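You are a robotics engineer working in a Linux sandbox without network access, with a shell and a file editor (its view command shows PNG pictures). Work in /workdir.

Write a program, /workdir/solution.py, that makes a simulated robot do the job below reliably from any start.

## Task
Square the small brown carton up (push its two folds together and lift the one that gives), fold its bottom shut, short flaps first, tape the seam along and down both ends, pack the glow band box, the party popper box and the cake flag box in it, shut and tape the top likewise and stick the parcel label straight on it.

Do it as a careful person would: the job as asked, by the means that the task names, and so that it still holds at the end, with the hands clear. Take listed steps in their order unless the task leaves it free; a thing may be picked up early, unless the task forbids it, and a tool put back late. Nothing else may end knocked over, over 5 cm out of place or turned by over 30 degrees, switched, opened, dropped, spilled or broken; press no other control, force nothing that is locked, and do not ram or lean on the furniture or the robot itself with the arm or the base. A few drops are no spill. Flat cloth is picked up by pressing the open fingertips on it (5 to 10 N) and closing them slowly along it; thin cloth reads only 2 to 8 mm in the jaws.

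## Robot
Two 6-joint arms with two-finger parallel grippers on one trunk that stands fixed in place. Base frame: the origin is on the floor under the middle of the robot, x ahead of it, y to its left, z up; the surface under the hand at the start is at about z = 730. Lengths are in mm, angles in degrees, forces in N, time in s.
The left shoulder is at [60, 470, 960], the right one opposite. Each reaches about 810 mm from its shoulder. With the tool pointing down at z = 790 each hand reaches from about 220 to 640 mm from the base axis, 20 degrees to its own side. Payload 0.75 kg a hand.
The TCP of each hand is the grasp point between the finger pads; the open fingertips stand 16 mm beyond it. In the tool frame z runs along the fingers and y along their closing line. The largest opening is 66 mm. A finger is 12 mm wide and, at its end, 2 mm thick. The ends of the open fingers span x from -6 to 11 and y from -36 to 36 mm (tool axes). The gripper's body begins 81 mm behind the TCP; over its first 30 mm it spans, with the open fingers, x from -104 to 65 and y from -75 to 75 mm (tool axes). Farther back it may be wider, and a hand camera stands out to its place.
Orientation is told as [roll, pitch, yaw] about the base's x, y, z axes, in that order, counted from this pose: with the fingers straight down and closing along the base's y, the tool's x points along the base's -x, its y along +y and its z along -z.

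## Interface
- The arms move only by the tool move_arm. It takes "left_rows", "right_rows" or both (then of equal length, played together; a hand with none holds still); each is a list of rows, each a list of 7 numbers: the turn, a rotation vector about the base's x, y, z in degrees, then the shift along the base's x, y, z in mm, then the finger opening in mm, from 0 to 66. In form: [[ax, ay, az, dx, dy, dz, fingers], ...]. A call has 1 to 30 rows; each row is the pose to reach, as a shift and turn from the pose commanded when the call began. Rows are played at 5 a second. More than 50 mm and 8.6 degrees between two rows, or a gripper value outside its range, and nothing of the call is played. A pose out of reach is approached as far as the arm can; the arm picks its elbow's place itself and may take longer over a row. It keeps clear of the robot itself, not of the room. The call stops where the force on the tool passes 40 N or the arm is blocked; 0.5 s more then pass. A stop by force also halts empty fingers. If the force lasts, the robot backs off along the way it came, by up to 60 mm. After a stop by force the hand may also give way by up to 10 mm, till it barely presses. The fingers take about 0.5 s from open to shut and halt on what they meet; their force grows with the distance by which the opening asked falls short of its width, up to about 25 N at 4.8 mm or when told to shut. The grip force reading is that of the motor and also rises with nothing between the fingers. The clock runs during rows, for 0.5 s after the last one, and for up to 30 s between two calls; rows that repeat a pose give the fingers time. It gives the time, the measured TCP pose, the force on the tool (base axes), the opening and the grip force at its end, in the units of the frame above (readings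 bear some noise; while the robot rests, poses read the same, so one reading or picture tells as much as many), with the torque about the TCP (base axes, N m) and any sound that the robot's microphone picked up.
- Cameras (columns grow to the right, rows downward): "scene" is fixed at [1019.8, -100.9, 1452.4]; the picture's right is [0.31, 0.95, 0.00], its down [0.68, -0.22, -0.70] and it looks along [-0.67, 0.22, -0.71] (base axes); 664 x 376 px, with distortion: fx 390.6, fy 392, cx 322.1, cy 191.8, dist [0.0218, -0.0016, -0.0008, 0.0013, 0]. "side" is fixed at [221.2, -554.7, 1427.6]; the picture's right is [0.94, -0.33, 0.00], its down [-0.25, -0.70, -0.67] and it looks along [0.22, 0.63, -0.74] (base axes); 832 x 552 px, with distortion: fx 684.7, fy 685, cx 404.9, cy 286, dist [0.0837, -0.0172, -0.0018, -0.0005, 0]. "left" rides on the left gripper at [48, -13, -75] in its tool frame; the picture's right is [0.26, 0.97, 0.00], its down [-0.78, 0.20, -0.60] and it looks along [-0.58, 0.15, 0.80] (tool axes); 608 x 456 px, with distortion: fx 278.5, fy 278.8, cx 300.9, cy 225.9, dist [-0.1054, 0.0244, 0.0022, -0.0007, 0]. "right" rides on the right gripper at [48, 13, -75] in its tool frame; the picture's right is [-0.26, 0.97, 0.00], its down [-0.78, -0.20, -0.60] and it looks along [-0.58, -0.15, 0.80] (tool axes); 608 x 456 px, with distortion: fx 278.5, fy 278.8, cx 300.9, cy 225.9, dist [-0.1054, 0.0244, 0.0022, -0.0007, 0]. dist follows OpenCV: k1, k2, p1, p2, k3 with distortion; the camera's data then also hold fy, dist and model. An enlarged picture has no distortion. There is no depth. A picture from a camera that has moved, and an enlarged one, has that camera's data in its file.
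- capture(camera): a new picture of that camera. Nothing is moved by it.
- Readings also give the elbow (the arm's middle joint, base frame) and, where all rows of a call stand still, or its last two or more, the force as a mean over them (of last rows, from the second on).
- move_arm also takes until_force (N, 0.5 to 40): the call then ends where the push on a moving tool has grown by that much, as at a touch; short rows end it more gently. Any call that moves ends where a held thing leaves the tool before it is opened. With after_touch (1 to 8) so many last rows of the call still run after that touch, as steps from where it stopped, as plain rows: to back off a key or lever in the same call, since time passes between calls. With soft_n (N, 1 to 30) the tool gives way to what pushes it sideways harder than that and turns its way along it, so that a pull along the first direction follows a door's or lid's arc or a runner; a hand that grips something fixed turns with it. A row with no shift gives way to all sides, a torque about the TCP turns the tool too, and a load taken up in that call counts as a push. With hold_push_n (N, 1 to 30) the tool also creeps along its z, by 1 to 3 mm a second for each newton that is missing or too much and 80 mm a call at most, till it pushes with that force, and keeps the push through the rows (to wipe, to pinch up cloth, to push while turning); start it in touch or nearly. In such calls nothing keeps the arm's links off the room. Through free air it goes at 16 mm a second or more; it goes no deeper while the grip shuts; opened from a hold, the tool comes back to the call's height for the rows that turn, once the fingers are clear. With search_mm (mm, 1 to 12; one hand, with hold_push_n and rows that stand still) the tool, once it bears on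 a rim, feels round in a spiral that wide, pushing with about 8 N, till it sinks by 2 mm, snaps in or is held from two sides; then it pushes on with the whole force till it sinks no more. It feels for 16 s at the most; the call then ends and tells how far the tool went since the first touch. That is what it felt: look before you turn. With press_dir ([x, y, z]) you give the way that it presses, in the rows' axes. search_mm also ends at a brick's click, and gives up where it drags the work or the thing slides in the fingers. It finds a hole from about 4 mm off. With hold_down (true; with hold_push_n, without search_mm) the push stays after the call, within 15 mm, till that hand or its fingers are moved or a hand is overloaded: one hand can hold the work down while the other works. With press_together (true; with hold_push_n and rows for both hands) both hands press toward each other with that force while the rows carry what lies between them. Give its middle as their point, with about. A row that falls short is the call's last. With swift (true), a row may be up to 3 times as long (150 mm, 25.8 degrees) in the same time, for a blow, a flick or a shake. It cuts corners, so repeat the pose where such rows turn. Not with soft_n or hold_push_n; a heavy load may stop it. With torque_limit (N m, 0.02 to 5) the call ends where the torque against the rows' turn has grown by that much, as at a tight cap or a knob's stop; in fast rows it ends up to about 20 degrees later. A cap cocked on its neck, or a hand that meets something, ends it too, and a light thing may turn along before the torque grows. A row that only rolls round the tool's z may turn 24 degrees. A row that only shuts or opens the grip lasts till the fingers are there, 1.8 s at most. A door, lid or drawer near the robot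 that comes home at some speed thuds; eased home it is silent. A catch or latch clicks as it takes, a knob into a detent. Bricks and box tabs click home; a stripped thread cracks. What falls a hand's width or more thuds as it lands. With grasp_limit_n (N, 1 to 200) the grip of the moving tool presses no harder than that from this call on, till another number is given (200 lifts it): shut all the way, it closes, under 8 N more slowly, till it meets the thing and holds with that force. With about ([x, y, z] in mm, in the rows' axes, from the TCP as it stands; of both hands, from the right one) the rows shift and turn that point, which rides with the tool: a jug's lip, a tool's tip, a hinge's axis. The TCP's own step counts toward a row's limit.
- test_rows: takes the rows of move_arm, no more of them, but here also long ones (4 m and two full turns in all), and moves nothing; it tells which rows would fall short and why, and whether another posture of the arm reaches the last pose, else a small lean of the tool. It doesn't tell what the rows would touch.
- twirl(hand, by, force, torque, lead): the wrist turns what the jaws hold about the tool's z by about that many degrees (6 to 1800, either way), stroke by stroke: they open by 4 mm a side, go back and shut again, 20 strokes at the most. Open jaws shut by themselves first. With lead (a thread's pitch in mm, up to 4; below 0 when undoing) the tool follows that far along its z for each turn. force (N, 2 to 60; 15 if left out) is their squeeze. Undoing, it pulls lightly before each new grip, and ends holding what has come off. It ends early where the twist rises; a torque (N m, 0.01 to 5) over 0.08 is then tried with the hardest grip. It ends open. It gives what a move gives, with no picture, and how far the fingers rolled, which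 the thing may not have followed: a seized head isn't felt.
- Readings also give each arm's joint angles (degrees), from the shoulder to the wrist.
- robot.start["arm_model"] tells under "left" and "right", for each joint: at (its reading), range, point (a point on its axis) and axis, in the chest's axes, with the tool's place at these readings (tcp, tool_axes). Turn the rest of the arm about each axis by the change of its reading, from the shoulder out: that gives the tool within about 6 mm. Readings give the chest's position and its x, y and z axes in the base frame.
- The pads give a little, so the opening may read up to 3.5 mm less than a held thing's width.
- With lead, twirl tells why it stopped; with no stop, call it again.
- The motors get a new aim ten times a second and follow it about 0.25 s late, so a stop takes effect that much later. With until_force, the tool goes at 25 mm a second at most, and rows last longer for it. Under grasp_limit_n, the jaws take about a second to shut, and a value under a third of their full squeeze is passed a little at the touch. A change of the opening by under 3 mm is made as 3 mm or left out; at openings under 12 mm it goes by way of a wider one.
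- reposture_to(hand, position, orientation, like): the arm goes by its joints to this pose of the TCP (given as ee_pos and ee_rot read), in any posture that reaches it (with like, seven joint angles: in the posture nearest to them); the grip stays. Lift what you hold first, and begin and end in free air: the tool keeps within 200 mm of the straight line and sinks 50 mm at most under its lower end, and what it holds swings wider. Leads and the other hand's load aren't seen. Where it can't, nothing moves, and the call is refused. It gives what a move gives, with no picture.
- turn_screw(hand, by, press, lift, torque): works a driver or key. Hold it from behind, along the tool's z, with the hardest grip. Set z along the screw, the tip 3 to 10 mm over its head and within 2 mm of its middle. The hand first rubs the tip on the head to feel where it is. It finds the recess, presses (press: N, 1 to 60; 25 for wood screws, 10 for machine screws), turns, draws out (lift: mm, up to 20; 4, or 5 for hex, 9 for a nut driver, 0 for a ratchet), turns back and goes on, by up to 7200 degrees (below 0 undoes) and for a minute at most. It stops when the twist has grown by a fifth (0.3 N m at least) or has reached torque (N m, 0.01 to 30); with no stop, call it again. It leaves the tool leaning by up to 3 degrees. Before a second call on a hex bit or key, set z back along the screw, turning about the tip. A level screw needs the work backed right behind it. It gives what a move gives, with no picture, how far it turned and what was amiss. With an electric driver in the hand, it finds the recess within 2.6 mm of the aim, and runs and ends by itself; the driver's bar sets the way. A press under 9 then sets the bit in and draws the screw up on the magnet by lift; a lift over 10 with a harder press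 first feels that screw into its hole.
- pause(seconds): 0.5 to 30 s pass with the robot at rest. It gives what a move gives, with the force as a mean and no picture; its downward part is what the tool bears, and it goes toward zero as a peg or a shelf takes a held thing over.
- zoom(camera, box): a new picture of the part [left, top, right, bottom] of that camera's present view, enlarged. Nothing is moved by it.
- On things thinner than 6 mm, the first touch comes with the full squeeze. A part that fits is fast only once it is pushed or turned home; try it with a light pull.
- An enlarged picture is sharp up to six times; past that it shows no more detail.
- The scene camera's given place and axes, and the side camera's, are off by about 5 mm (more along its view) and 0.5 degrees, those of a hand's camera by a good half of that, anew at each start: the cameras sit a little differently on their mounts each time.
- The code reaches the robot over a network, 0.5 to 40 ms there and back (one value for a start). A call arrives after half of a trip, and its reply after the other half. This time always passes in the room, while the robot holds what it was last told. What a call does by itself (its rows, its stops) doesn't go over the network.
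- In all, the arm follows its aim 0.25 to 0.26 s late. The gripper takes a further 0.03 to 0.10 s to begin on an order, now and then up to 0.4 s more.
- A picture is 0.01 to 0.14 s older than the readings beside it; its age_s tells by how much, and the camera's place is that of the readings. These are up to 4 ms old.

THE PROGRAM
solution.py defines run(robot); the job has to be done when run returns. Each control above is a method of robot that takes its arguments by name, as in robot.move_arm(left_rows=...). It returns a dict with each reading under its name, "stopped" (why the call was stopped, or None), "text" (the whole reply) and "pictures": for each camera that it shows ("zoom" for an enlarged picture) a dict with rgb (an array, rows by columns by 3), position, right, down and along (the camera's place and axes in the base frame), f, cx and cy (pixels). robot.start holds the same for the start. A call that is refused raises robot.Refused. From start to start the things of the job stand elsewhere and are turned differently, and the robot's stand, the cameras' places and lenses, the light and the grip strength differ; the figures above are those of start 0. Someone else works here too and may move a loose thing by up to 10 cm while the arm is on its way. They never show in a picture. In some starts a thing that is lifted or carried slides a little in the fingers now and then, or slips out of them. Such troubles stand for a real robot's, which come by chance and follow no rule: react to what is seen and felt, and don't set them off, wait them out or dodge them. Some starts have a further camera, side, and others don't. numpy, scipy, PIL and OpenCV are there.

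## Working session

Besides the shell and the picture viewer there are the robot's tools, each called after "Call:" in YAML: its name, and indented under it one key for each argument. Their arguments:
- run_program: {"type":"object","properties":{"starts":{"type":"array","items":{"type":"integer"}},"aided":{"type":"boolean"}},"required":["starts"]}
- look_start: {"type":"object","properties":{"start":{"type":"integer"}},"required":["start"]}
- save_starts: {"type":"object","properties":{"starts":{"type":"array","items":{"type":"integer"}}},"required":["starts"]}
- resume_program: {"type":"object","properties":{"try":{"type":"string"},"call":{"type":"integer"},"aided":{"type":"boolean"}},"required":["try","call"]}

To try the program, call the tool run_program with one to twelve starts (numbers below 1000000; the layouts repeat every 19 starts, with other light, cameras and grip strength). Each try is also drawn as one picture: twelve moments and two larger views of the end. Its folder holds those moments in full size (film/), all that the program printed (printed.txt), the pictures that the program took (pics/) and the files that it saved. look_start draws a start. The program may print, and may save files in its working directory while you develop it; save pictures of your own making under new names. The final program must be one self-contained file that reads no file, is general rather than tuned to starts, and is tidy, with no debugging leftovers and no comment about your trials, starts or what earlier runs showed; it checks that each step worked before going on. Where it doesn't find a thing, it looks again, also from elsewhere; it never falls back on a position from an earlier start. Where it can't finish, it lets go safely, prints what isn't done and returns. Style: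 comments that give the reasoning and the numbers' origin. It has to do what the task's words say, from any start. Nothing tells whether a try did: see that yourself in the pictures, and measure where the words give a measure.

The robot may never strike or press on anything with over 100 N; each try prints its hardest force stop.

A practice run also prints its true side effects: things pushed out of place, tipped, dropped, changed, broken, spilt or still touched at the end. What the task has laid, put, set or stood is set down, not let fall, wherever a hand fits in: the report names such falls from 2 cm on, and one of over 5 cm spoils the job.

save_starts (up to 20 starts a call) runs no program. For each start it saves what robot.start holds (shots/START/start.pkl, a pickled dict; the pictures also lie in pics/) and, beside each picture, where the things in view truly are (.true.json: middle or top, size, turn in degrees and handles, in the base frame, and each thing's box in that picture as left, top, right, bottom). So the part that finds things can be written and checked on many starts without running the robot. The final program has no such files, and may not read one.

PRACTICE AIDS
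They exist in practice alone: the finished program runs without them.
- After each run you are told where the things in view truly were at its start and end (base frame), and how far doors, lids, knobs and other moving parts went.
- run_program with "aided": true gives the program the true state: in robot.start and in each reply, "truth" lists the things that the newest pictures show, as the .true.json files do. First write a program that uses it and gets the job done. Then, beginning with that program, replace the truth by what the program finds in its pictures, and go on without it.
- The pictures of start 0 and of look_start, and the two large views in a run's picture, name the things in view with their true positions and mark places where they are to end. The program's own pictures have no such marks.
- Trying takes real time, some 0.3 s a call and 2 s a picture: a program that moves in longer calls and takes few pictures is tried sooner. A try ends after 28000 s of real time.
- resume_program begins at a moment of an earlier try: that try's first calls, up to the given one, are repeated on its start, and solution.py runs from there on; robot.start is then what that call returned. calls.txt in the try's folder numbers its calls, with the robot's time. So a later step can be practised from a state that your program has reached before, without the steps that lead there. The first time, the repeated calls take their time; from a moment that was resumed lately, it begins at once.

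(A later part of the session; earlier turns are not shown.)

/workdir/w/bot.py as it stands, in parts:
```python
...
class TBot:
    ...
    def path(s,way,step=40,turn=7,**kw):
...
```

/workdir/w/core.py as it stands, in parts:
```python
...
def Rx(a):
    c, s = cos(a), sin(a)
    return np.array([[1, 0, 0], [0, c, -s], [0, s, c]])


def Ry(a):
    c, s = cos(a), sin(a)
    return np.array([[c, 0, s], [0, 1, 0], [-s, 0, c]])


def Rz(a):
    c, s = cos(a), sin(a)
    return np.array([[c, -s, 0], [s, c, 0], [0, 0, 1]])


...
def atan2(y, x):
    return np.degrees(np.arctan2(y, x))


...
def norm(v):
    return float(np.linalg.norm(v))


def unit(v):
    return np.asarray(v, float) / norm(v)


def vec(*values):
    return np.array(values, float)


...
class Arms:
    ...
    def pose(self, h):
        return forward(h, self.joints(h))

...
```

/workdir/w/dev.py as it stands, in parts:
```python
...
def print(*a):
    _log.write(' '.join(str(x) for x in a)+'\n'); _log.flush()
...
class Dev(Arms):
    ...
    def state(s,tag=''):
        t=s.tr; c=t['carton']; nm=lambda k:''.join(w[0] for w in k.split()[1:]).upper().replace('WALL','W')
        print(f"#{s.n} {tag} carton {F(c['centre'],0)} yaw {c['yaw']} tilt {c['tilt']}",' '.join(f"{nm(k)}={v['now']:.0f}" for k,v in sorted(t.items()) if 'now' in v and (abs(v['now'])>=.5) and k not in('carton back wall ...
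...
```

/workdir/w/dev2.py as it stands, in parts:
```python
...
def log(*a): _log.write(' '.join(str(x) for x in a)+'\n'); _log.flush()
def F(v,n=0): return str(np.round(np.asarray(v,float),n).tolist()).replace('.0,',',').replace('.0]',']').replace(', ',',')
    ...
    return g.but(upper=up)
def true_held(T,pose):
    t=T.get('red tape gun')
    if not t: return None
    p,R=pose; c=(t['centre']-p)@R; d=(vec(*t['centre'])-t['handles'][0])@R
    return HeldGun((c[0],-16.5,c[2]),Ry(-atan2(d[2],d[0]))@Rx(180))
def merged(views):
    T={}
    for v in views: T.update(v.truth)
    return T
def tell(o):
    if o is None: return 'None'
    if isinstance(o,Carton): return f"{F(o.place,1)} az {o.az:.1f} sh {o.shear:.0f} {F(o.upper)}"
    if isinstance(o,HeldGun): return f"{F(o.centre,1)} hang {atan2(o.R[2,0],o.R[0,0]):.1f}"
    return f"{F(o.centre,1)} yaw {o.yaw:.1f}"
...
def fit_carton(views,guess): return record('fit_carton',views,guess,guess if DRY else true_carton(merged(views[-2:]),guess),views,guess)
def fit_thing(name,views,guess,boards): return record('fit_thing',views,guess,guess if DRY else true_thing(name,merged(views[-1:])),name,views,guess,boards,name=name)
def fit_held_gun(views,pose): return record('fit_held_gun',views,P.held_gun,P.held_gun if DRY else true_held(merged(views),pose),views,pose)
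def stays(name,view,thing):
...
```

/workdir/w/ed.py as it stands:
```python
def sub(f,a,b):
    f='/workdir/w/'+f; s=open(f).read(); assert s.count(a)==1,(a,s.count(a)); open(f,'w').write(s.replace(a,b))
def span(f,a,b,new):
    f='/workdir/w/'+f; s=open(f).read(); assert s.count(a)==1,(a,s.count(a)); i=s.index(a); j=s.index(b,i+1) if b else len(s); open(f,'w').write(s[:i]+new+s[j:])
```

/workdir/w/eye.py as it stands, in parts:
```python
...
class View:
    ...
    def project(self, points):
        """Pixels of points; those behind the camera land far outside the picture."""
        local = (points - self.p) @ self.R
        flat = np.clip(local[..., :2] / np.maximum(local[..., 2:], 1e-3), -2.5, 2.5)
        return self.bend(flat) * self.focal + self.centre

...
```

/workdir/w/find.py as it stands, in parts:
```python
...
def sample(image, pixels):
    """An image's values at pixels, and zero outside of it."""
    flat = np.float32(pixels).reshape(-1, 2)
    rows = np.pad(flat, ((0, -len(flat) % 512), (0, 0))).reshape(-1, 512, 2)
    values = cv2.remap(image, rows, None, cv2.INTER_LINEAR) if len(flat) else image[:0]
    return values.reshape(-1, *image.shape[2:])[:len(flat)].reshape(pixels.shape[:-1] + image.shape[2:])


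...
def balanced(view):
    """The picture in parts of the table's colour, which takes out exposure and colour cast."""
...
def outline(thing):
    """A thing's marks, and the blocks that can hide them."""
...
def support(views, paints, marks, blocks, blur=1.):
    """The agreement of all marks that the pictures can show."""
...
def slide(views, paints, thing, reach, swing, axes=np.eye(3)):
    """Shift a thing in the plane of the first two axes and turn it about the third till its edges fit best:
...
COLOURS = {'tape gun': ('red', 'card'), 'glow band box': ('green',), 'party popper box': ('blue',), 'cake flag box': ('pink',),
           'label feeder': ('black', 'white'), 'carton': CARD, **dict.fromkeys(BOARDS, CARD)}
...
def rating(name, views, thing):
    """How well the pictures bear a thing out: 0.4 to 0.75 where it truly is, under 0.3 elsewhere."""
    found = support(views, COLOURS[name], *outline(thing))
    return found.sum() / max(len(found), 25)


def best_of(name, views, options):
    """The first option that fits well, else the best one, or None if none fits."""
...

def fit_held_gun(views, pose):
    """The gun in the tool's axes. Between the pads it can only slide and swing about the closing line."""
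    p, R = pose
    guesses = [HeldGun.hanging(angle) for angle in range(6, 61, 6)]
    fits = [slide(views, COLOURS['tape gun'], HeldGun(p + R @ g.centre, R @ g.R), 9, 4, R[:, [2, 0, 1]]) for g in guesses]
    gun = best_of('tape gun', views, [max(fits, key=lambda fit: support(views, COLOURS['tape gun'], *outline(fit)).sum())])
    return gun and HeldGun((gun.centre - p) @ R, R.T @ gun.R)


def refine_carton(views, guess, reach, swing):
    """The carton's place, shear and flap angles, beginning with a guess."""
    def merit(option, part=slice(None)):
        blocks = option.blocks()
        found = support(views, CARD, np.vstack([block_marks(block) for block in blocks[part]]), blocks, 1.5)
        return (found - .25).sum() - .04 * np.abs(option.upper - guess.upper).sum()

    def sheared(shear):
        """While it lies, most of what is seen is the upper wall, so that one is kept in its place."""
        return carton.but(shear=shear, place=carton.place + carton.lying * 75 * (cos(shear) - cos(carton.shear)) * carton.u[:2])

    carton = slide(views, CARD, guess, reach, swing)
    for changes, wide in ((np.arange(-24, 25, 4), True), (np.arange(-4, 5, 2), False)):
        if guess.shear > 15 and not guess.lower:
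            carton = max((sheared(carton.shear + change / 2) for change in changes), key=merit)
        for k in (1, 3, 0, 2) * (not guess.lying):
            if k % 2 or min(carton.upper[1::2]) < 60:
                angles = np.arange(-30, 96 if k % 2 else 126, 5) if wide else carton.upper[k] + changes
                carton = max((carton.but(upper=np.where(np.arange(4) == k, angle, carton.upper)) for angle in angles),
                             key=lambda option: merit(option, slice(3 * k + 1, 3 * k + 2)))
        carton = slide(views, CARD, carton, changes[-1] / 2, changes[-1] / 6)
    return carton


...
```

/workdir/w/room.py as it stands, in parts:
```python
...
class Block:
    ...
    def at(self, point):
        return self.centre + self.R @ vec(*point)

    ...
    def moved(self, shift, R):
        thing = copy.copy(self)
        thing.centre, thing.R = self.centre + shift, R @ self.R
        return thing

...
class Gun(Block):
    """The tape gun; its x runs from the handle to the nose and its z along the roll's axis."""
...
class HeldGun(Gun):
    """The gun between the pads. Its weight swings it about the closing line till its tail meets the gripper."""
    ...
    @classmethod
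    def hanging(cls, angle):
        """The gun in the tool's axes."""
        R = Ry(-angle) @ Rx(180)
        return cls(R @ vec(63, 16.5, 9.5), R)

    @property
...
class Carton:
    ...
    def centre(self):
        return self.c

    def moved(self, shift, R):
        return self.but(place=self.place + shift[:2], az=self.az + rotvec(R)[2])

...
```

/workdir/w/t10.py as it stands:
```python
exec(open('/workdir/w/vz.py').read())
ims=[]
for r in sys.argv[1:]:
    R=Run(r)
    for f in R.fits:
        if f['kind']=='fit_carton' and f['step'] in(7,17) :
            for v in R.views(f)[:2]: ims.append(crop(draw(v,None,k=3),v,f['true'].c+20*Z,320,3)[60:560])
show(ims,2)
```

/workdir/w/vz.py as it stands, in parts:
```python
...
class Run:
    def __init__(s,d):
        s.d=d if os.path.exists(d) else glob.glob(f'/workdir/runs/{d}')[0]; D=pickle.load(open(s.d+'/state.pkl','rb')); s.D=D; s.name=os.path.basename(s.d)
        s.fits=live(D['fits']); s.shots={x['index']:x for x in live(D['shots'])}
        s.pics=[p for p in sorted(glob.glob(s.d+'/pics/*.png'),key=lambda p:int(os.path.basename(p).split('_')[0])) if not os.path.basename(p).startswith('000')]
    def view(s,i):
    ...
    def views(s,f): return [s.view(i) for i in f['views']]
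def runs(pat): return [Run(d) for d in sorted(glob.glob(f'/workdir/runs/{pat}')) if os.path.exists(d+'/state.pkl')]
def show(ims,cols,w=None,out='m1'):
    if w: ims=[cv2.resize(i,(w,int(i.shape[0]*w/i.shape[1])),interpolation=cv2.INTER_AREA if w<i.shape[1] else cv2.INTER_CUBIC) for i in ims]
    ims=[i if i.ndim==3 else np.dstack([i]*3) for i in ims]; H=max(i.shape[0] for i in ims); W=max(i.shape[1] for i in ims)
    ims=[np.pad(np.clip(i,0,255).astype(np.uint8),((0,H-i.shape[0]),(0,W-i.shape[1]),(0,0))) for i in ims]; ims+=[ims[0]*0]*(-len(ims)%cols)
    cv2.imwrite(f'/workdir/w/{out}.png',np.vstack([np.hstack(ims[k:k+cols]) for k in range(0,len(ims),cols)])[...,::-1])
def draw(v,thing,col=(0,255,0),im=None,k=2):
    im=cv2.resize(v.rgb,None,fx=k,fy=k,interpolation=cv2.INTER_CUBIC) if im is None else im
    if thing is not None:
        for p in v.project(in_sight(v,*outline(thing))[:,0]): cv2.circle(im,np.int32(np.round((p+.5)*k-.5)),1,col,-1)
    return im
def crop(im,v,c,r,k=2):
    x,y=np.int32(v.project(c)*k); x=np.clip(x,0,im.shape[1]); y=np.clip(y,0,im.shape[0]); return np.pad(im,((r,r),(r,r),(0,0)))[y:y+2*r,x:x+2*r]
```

View /workdir/w/m1.png

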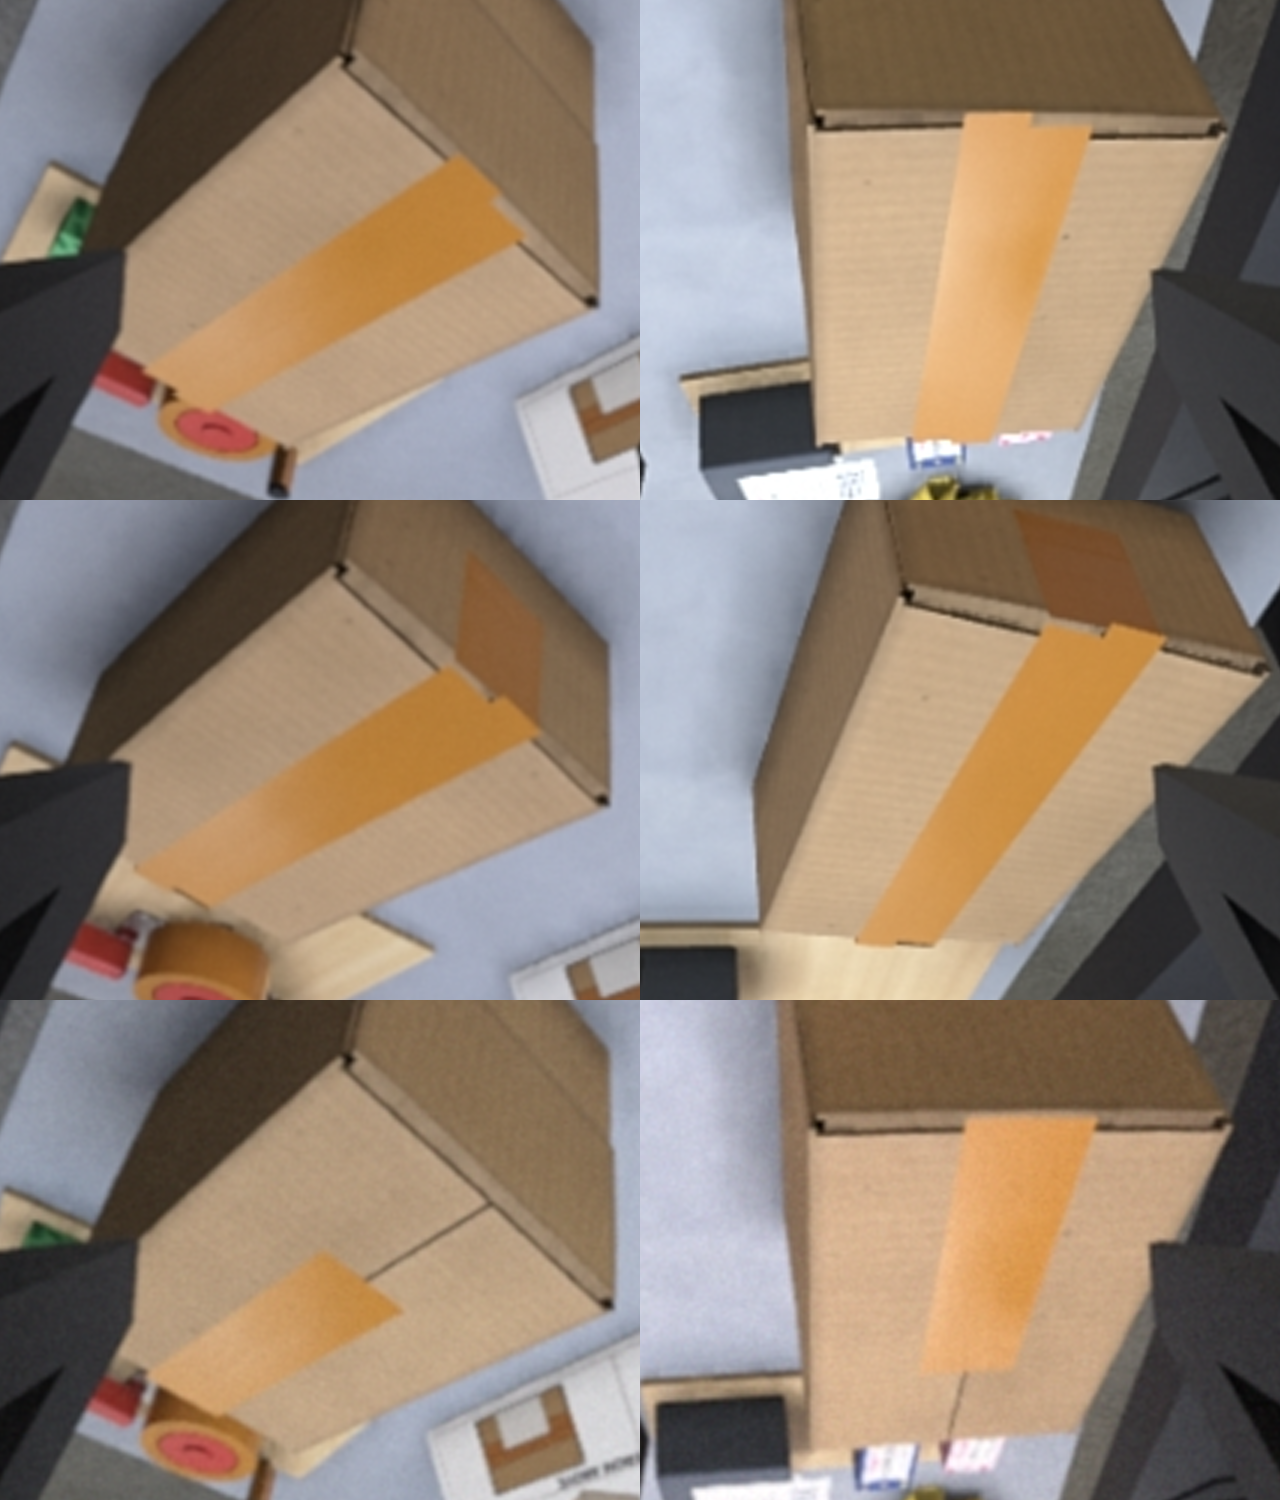

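```bash
cd /workdir/w; ls ../runs/081_start26/pics | head -20 | tr '\n' ' '; python3 - <<'E'
from ed import sub, span
sub('vz.py',"if not os.path.basename(p).startswith('000')]","][-len(s.shots):]")
sub('room.py','''    def hanging(cls, angle):
        """The gun in the tool's axes."""
        R = Ry(-angle) @ Rx(180)
        return cls(R @ vec(63, 16.5, 9.5), R)
''','''    def hanging(cls, angle, pry=0., along=63., across=8.):
        """The gun in the tool's axes: swung by an angle, pried against the pads, and slid between them."""
        R = Ry(-angle) @ Rx(180) @ Rz(pry)
        return cls(R @ vec(along, 16.5, across), R)
''')
span('find.py','def fit_held_gun','def refine_carton','''def fit_held_gun(views, pose):
    """The gun in the tool's axes, or None."""
    def placed(how):
        gun = HeldGun.hanging(*how)
        return HeldGun(pose[0] + pose[1] @ gun.centre, pose[1] @ gun.R)

    def merit(how, blur):
        odd = norm((how - vec(how[0], 0, 63, 8)) / (10, 10, 10, 5))
        return support(views, COLOURS['tape gun'], *outline(placed(how)), blur).sum() - 3 * odd ** 2

    def climb(how):
        for blur, size in ((3., 1), (1.5, .5), (1., .25)):
            best, steps = merit(how, blur), size * np.array([(1.5, 0, 0, 0), (0, 1.5, 0, 0), (0, 0, 4, 0), (0, 0, 0, 3), (1, 0, 0, 3.5)])
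            for step in [*steps, *-steps] * 3:
                while (value := merit(how + step, blur)) > best:
                    best, how = value, how + step
        return best, tuple(how)

    grid = [vec(angle, pry, along, 8) for angle in range(9, 64, 3) for pry in (-6, -3, 0, 3, 6) for along in (58, 66, 74)]
    how = max(climb(start) for start in sorted(grid, key=lambda how: -merit(how, 4.))[:3])[1]
    return best_of('tape gun', views, [placed(how)]) and HeldGun.hanging(*how)


''')
sub('dev2.py',"return HeldGun((c[0],-16.5,c[2]),Ry(-atan2(d[2],d[0]))@Rx(180))","return HeldGun(c,Ry(-atan2(d[2],d[0]))@Rx(180)@Rz(-atan2(d[1],np.hypot(d[0],d[2]))-HPRY))")
sub('dev2.py',"def true_held(","HPRY=10.3\ndef true_held(")
sub('dev2.py','''hang {atan2(o.R[2,0],o.R[0,0]):.1f}"''','''hang {o.hang:.1f} pry {-np.degrees(np.arcsin(o.R[1,0])):.1f}"''')
E
cat > t9.py <<'E'
exec(open('/workdir/w/vz.py').read())
ims=[]
for R in runs(sys.argv[1]):
  for f in R.fits:
    if f['kind']!='fit_held_gun': continue
    p,M=f['pose']; V=R.views(f); g=true_held(merged(V),f['pose']); t=time.time(); e=fit_held_gun(V,f['pose']); t=time.time()-t
    W=e and HeldGun(p+M@e.centre,M@e.R)
    print(R.name[1:3],R.name[-2:],f['call'],V[1].state['width']['right'],tell(e),e and f"r{rating('tape gun',V,W):.2f} ab {F((e.centre@e.R)[[0,2]],0)} d {F((e.at(Gun.ROLLER)-g.at(Gun.ROLLER))@g.R,0)}",'|',tell(g),f'{t:.1f}s')
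    if e: ims+=[crop(draw(V[0],W,k=3),V[0],W.at((131,-24.5,0)),130,3),draw(V[1],W,k=1)[:260,:400]]
show(ims[-12:],4)
E
timeout 500 python3 t9.py '08[01]*';  timeout 100 python3 t10.py 081_start26
```

```text
266_right.json 266_right.png 271_right.json 271_right.png 274_right.json 274_right.png 287_left.json 287_left.png 288_right.json 288_right.png 304_left.json 304_left.png 305_right.json 305_right.png 321_left.json 321_left.png 322_right.json 322_right.png 355_left.json 355_left.png 80 22 156 21.8 [50.8,-17.4,42.3] hang 45.8 pry 0.8 r0.66 ab [66,7] d [4,4,-2] | [52.6,-14.6,36.1] hang 47.3 pry 0.2 2.3s
80 22 172 21.8 [54.2,-15.6,39.3] hang 44.5 pry -0.8 r0.57 ab [66,10] d [3,3,-3] | [54.7,-13.3,34.6] hang 44.6 pry -1.0 2.3s
80 22 188 21.8 [53.9,-15.7,35.3] hang 44.5 pry -0.8 r0.63 ab [63,13] d [1,3,-3] | [54.9,-13.4,33.8] hang 43.9 pry -1.0 2.3s
80 22 265 21.8 [48.6,-15.6,48.4] hang 51.0 pry -0.8 r0.63 ab [68,7] d [1,-0,-1] | [51.5,-14.3,44.1] hang 52.7 pry -0.2 2.3s
80 26 152 21.8 [50.5,-17.3,39.1] hang 48.4 pry 0.8 r0.68 ab [63,12] d [3,3,-1] | [49.5,-15.9,36.6] hang 48.3 pry -0.0 2.3s
80 26 170 22.3 [51.5,-13.3,36.5] hang 47.0 pry -3.0 r0.61 ab [61,13] d [3,4,-3] | [50.9,-12.1,34.3] hang 46.1 pry -3.9 2.4s
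80 26 248 21.8 [45.4,-16.1,50.6] hang 57.4 pry -0.4 r0.65 ab [67,11] d [1,1,0] | [44.4,-15.5,49.9] hang 57.2 pry -0.5 2.3s
80 26 441 21.8 [48.3,-16.9,43.9] hang 48.0 pry 0.4 r0.62 ab [65,7] d [4,2,-1] | [48.9,-15.8,38] hang 49.2 pry 0.1 2.4s
80 26 517 21.8 [49.4,-16.9,43.2] hang 49.5 pry 0.4 r0.64 ab [65,10] d [4,3,-2] | [48.7,-15.4,38.7] hang 49.7 pry -0.2 2.3s
80 29 155 21.7 [62,-18.4,36.3] hang 35.2 pry 1.5 r0.51 ab [72,6] d [7,3,-0] | [56.4,-18.9,34.7] hang 34.5 pry 0.0 2.3s
80 29 171 21.7 [56.9,-16.5,20.2] hang 26.0 pry -0.0 r0.59 ab [60,7] d [-5,-3,6] | [58.8,-19,26.6] hang 26.3 pry 0.2 2.3s
80 29 189 21.7 [59,-16.5,8.5] hang 16.4 pry -0.0 r0.41 ab [59,8] d [-4,-4,9] | [60.4,-19.2,16.7] hang 16.9 pry 0.7 2.4s
80 29 268 21.7 [59.5,-17.4,33.4] hang 36.0 pry 0.8 r0.52 ab [68,8] d [2,-0,3] | [56.5,-19.2,35.9] hang 35.7 pry 0.1 2.3s
80 29 282 21.7 [59.5,-15.6,28] hang 32.8 pry -0.8 r0.68 ab [65,9] d [-4,-2,5] | [60.2,-17.4,35.1] hang 32.6 pry -0.7 2.4s
80 29 300 21.7 [62.6,-16.5,15.1] hang 20.1 pry -0.0 r0.47 ab [64,7] d [-3,-2,6] | [63.3,-18.6,22.3] hang 20.1 pry -0.2 2.4s
81 26 247 21.8 [48.8,-16.5,44.5] hang 52.4 pry -0.0 r0.63 ab [65,12] d [3,3,-2] | [48.1,-14.6,41.3] hang 52.1 pry -0.5 2.3s
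81 26 263 22.6 [54.6,-12.9,45.3] hang 50.0 pry -3.0 r0.73 ab [69,13] d [6,4,-4] | [51.8,-11.6,40.4] hang 48.8 pry -4.1 2.3s
81 26 279 23.2 [49.7,-10,39.2] hang 48.1 pry -6.0 r0.67 ab [61,11] d [-1,2,-3] | [51.8,-9.6,38.8] hang 47.6 pry -6.6 2.3s
```

View /workdir/w/m1.png

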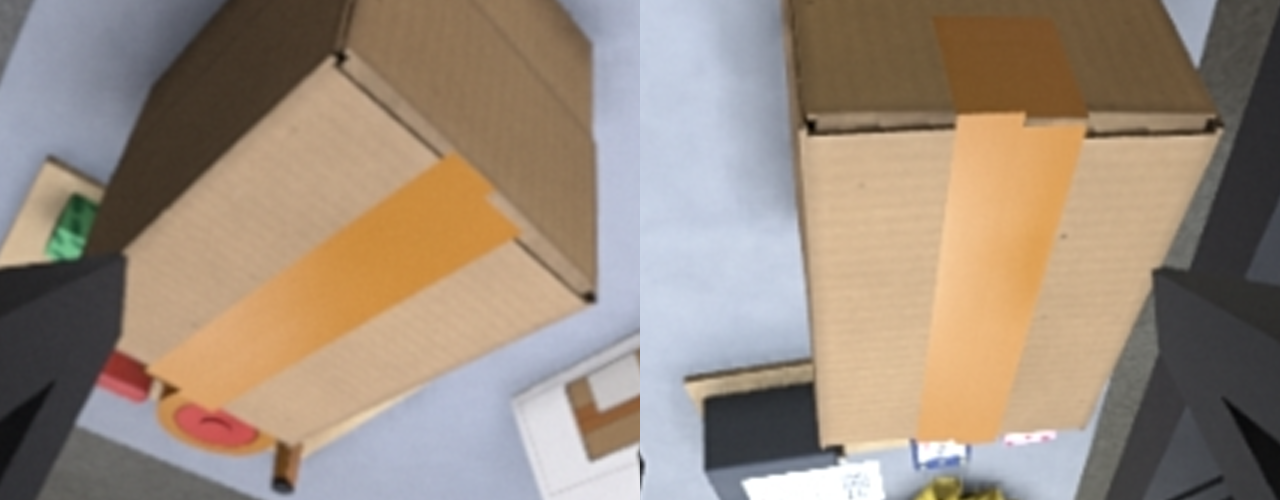

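```bash
cd /workdir; for r in 080_start19 080_start24 080_start26 080_start22 080_start29; do echo $r; grep -E 'push_open' runs/$r/trace.txt | head -8 | tail -5| cut -c1-170 | awk '{$2="";print}'; done
cat > w/t11.py <<'E'
exec(open('/workdir/w/vz.py').read())
def tape_contrast(views,c):
    out=[]
    cells=[(c.c+s*113.7*c.u+z*Z,s*c.u) for s in(1,) for z in(5,20,35)]+[(c.c+a*c.u+52*Z,Z) for a in range(100,-101,-25)]+[(c.c-113.7*c.u+z*Z,-c.u) for z in(35,20,5)]
    for p,n in cells:
        vals=[]
        for v in views:
            if unit(v.p-p)@n<.25: continue
            px=v.project(np.array([p+a*c.v for a in(-14,-8,8,14,-50,-40,40,50)]))
            ok=sample(v.free,px)>0
            if ok[:4].sum()<2 or ok[4:].sum()<2: continue
            col=np.log(sample(balanced(v),px)+.02); d=np.median(col[:4][ok[:4]],0)-np.median(col[4:][ok[4:]],0)
            vals.append(d[0]-d[2])
        out.append(max(vals) if vals else np.nan)
    return out
for R in runs(sys.argv[1]):
    for f in R.fits:
        if f['kind']=='fit_carton' and f['step'] in(5,7,15,17):
            V=R.views(f); c=fit_carton(V,f['guess']); print(R.name,f['step'],' '.join(f'{x*100:4.0f}' for x in tape_contrast(V,c)))
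E
timeout 300 python3 w/t11.py '08[01]*'
```

```text
080_start19
#70  l p=[385,130,747] e=[1.3,-0.8,0.3] F=[2,4,2] w=50.0 r p=[358,-110,900] e=[-0.3,1.7,4.4] F=[-5,-8,6] w=50.1
#71  r p=[362,-83,897] e=[0.3,-7,6.1] F=[-13,-18,21] w=50.8
#72  l p=[390,187,921] e=[-0.1,0,-0.5] F=[0,-1,-6] w=50.0
#73  r p=[368,-9,844] e=[-1.9,-6,-10.7] F=[-9,-14,0] w=50.0
#74  r p=[354,-139,951] e=[-1.1,-1,-1.1] F=[0,0,-6] w=50.0
080_start24
#74  l p=[430,132,749] e=[-0.5,-1.9,0.5] F=[-5,4,3] w=50.2 r p=[346,-90,899] e=[1.5,2.1,4.3] F=[-7,-9,4] w=49.9
#75  r p=[357,-62,896] e=[0.3,-4.4,5.4] F=[-10,-14,17] w=50.2
#76  l p=[450,188,921] e=[-0.4,1.3,-2.2] F=[-1,0,-6] w=49.9
#77  r p=[383,8,845] e=[-0.3,-3,-8.2] F=[-10,-16,-0] w=49.9
#78  r p=[336,-115,952] e=[1.3,1.6,0] F=[-1,-0,-6] w=49.9
080_start26
#66  l p=[340,130,747] e=[2.1,-1.2,0.7] F=[3,3,3] w=49.9 r p=[320,-109,898] e=[-0,2.7,2.8] F=[-5,-8,7] w=49.9
#67  r p=[322,-81,896] e=[0.1,-5.4,5.4] F=[-10,-17,20] w=49.8
#68  l p=[344,186,919] e=[1.4,-0.4,-1.5] F=[-2,-1,-6] w=49.9
#69  r p=[329,-6,858] e=[0.7,-3.3,3.9] F=[-6,-15,12] w=50.2
#70  r p=[317,-138,951] e=[-0.4,-0.5,-0.9] F=[0,1,-6] w=49.9
080_start22
#70  l p=[352,136,750] e=[2,-2.5,0.6] F=[2,3,3] w=50.0 r p=[353,-101,901] e=[-0.4,3.5,3.8] F=[-4,-7,7] w=50.0
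#71  r p=[355,-76,898] e=[1.8,-7.2,5.4] F=[-10,-19,22] w=50.5
#72  l p=[349,194,924] e=[-0.4,-0.3,0.5] F=[-1,-1,-5] w=50.0
#73  r p=[352,1,853] e=[0.4,-4.2,-2.1] F=[-7,-14,6] w=50.0
#74  r p=[352,-131,953] e=[-1.5,-0.7,-0.7] F=[0,1,-6] w=50.0
080_start29
#68  l p=[350,108,746] e=[1.4,-2.2,0.3] F=[1,1,5] w=49.9 r p=[390,-133,898] e=[-2,2.8,4.1] F=[-4,-6,7] w=50.2
#69  r p=[388,-107,895] e=[2.1,-7.7,6.1] F=[-14,-21,22] w=51.1
#70  l p=[341,166,918] e=[1.9,0.6,-1.5] F=[0,-1,-6] w=49.9
#71  r p=[376,-30,856] e=[2.7,-3.2,4.5] F=[-7,-14,11] w=50.2
#72  r p=[396,-161,949] e=[-0.6,0.3,-1.3] F=[-1,0,-6] w=49.9
080_start22 5   -1   -1   -0    3    3    3    6    4    3    3    3  -13   -0   -0    2
080_start22 7   -1    0    0   -0    0   -0   64   44   45   43   41   45   -1    1    1
080_start26 5   -1    0    0    0    1   -0    8   51   35   30   32   38    1    1   -1
080_start26 7   -0    0   -0   79   79   79   67   50   34   32   32   34    0   -0   -0
080_start26 15    0   -1   -1    0   -1    0   70   66   69   70   70   72   25   23   35
080_start26 17   36   37   39   80   79   78   70   66   71   71   72   74   28   27   37
080_start29 5   -1   -0   -1   -8    0    3   22   20   22    1    2   -6   -2   -1   -2
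080_start29 7   -1   -0    1   -7    1    2   21   18   22    1    3   -7   -2    0    1
081_start26 7    0   -0    0   77   78   78   67   52   37   30   30   34   44   41   40
```

```bash
cd /workdir; cat > w/t12.py <<'E'
exec(open('/workdir/w/vz.py').read())
ims=[]
for R in runs(sys.argv[1]):
    for f in R.fits:
        if f['kind'] in('stays','fit_thing') and f['name']!='label feeder' and (f['name']!='tape gun' or f['step']==5):
            V=R.views(f); n=f['name']; g=f['guess']
            if f['kind']=='fit_thing' and f['true']: g=f['true']
            b=slide(V,COLOURS[n],g,12,3); o=[rating(n,V,slide(V,COLOURS[n],b.moved(b.R[:,0]*d,np.eye(3)),9,3)) for d in(-50,-25,25,50)]
            print(R.name[-2:],f['call'],f['kind'],n[:8],f'{rating(n,V,b):.2f}',F(o,2),F(b.centre-g.centre))
            if f['kind']=='stays': ims.append(draw(V[0],b,k=1))
show(ims[:9],3,400)
E
timeout 300 python3 w/t12.py '080*'
```

```text
22 141 fit_thing tape gun 0.77 [0.34,0.46,0.37,0.34] [-2,2,0]
22 143 stays tape gun 0.63 [0.34,0.49,0.43,0.44] [0,0,0]
22 333 fit_thing glow ban 0.79 [0.65,0.57,0.58,0.47] [1,3,0]
22 335 stays glow ban 0.81 [0.73,0.76,0.73,0.81] [0,-11,0]
22 338 fit_thing glow ban 0.76 [0.46,0.56,0.62,0.48] [2,4,0]
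22 340 stays glow ban 0.81 [0.71,0.73,0.76,0.77] [-2,-1,0]
22 360 fit_thing party po 0.83 [0.28,0.45,0.44,0.36] [-4,2,0]
22 362 stays party po 0.94 [0.23,0.65,0.72,0.31] [0,-0,0]
26 137 fit_thing tape gun 0.76 [0.32,0.43,0.36,0.32] [-1,1,0]
26 139 stays tape gun 0.64 [0.35,0.44,0.52,0.52] [0,-1,0]
26 319 fit_thing glow ban 0.75 [0.59,0.55,0.56,0.48] [-3,3,0]
26 321 stays glow ban 0.53 [0.47,0.46,0.42,0.24] [-0,0,0]
26 341 fit_thing party po 0.81 [0.28,0.44,0.5,0.36] [-6,-2,0]
26 343 stays party po 0.83 [0.23,0.56,0.67,0.3] [0,1,0]
26 361 fit_thing cake fla 0.74 [0.26,0.39,0.46,0.32] [-7,-2,0]
26 363 stays cake fla 0.71 [0.25,0.41,0.43,0.41] [1,-0,0]
29 139 fit_thing tape gun 0.76 [0.29,0.39,0.45,0.3] [1,0,0]
29 141 stays tape gun 0.61 [0.31,0.46,0.56,0.58] [-0,0,0]
```

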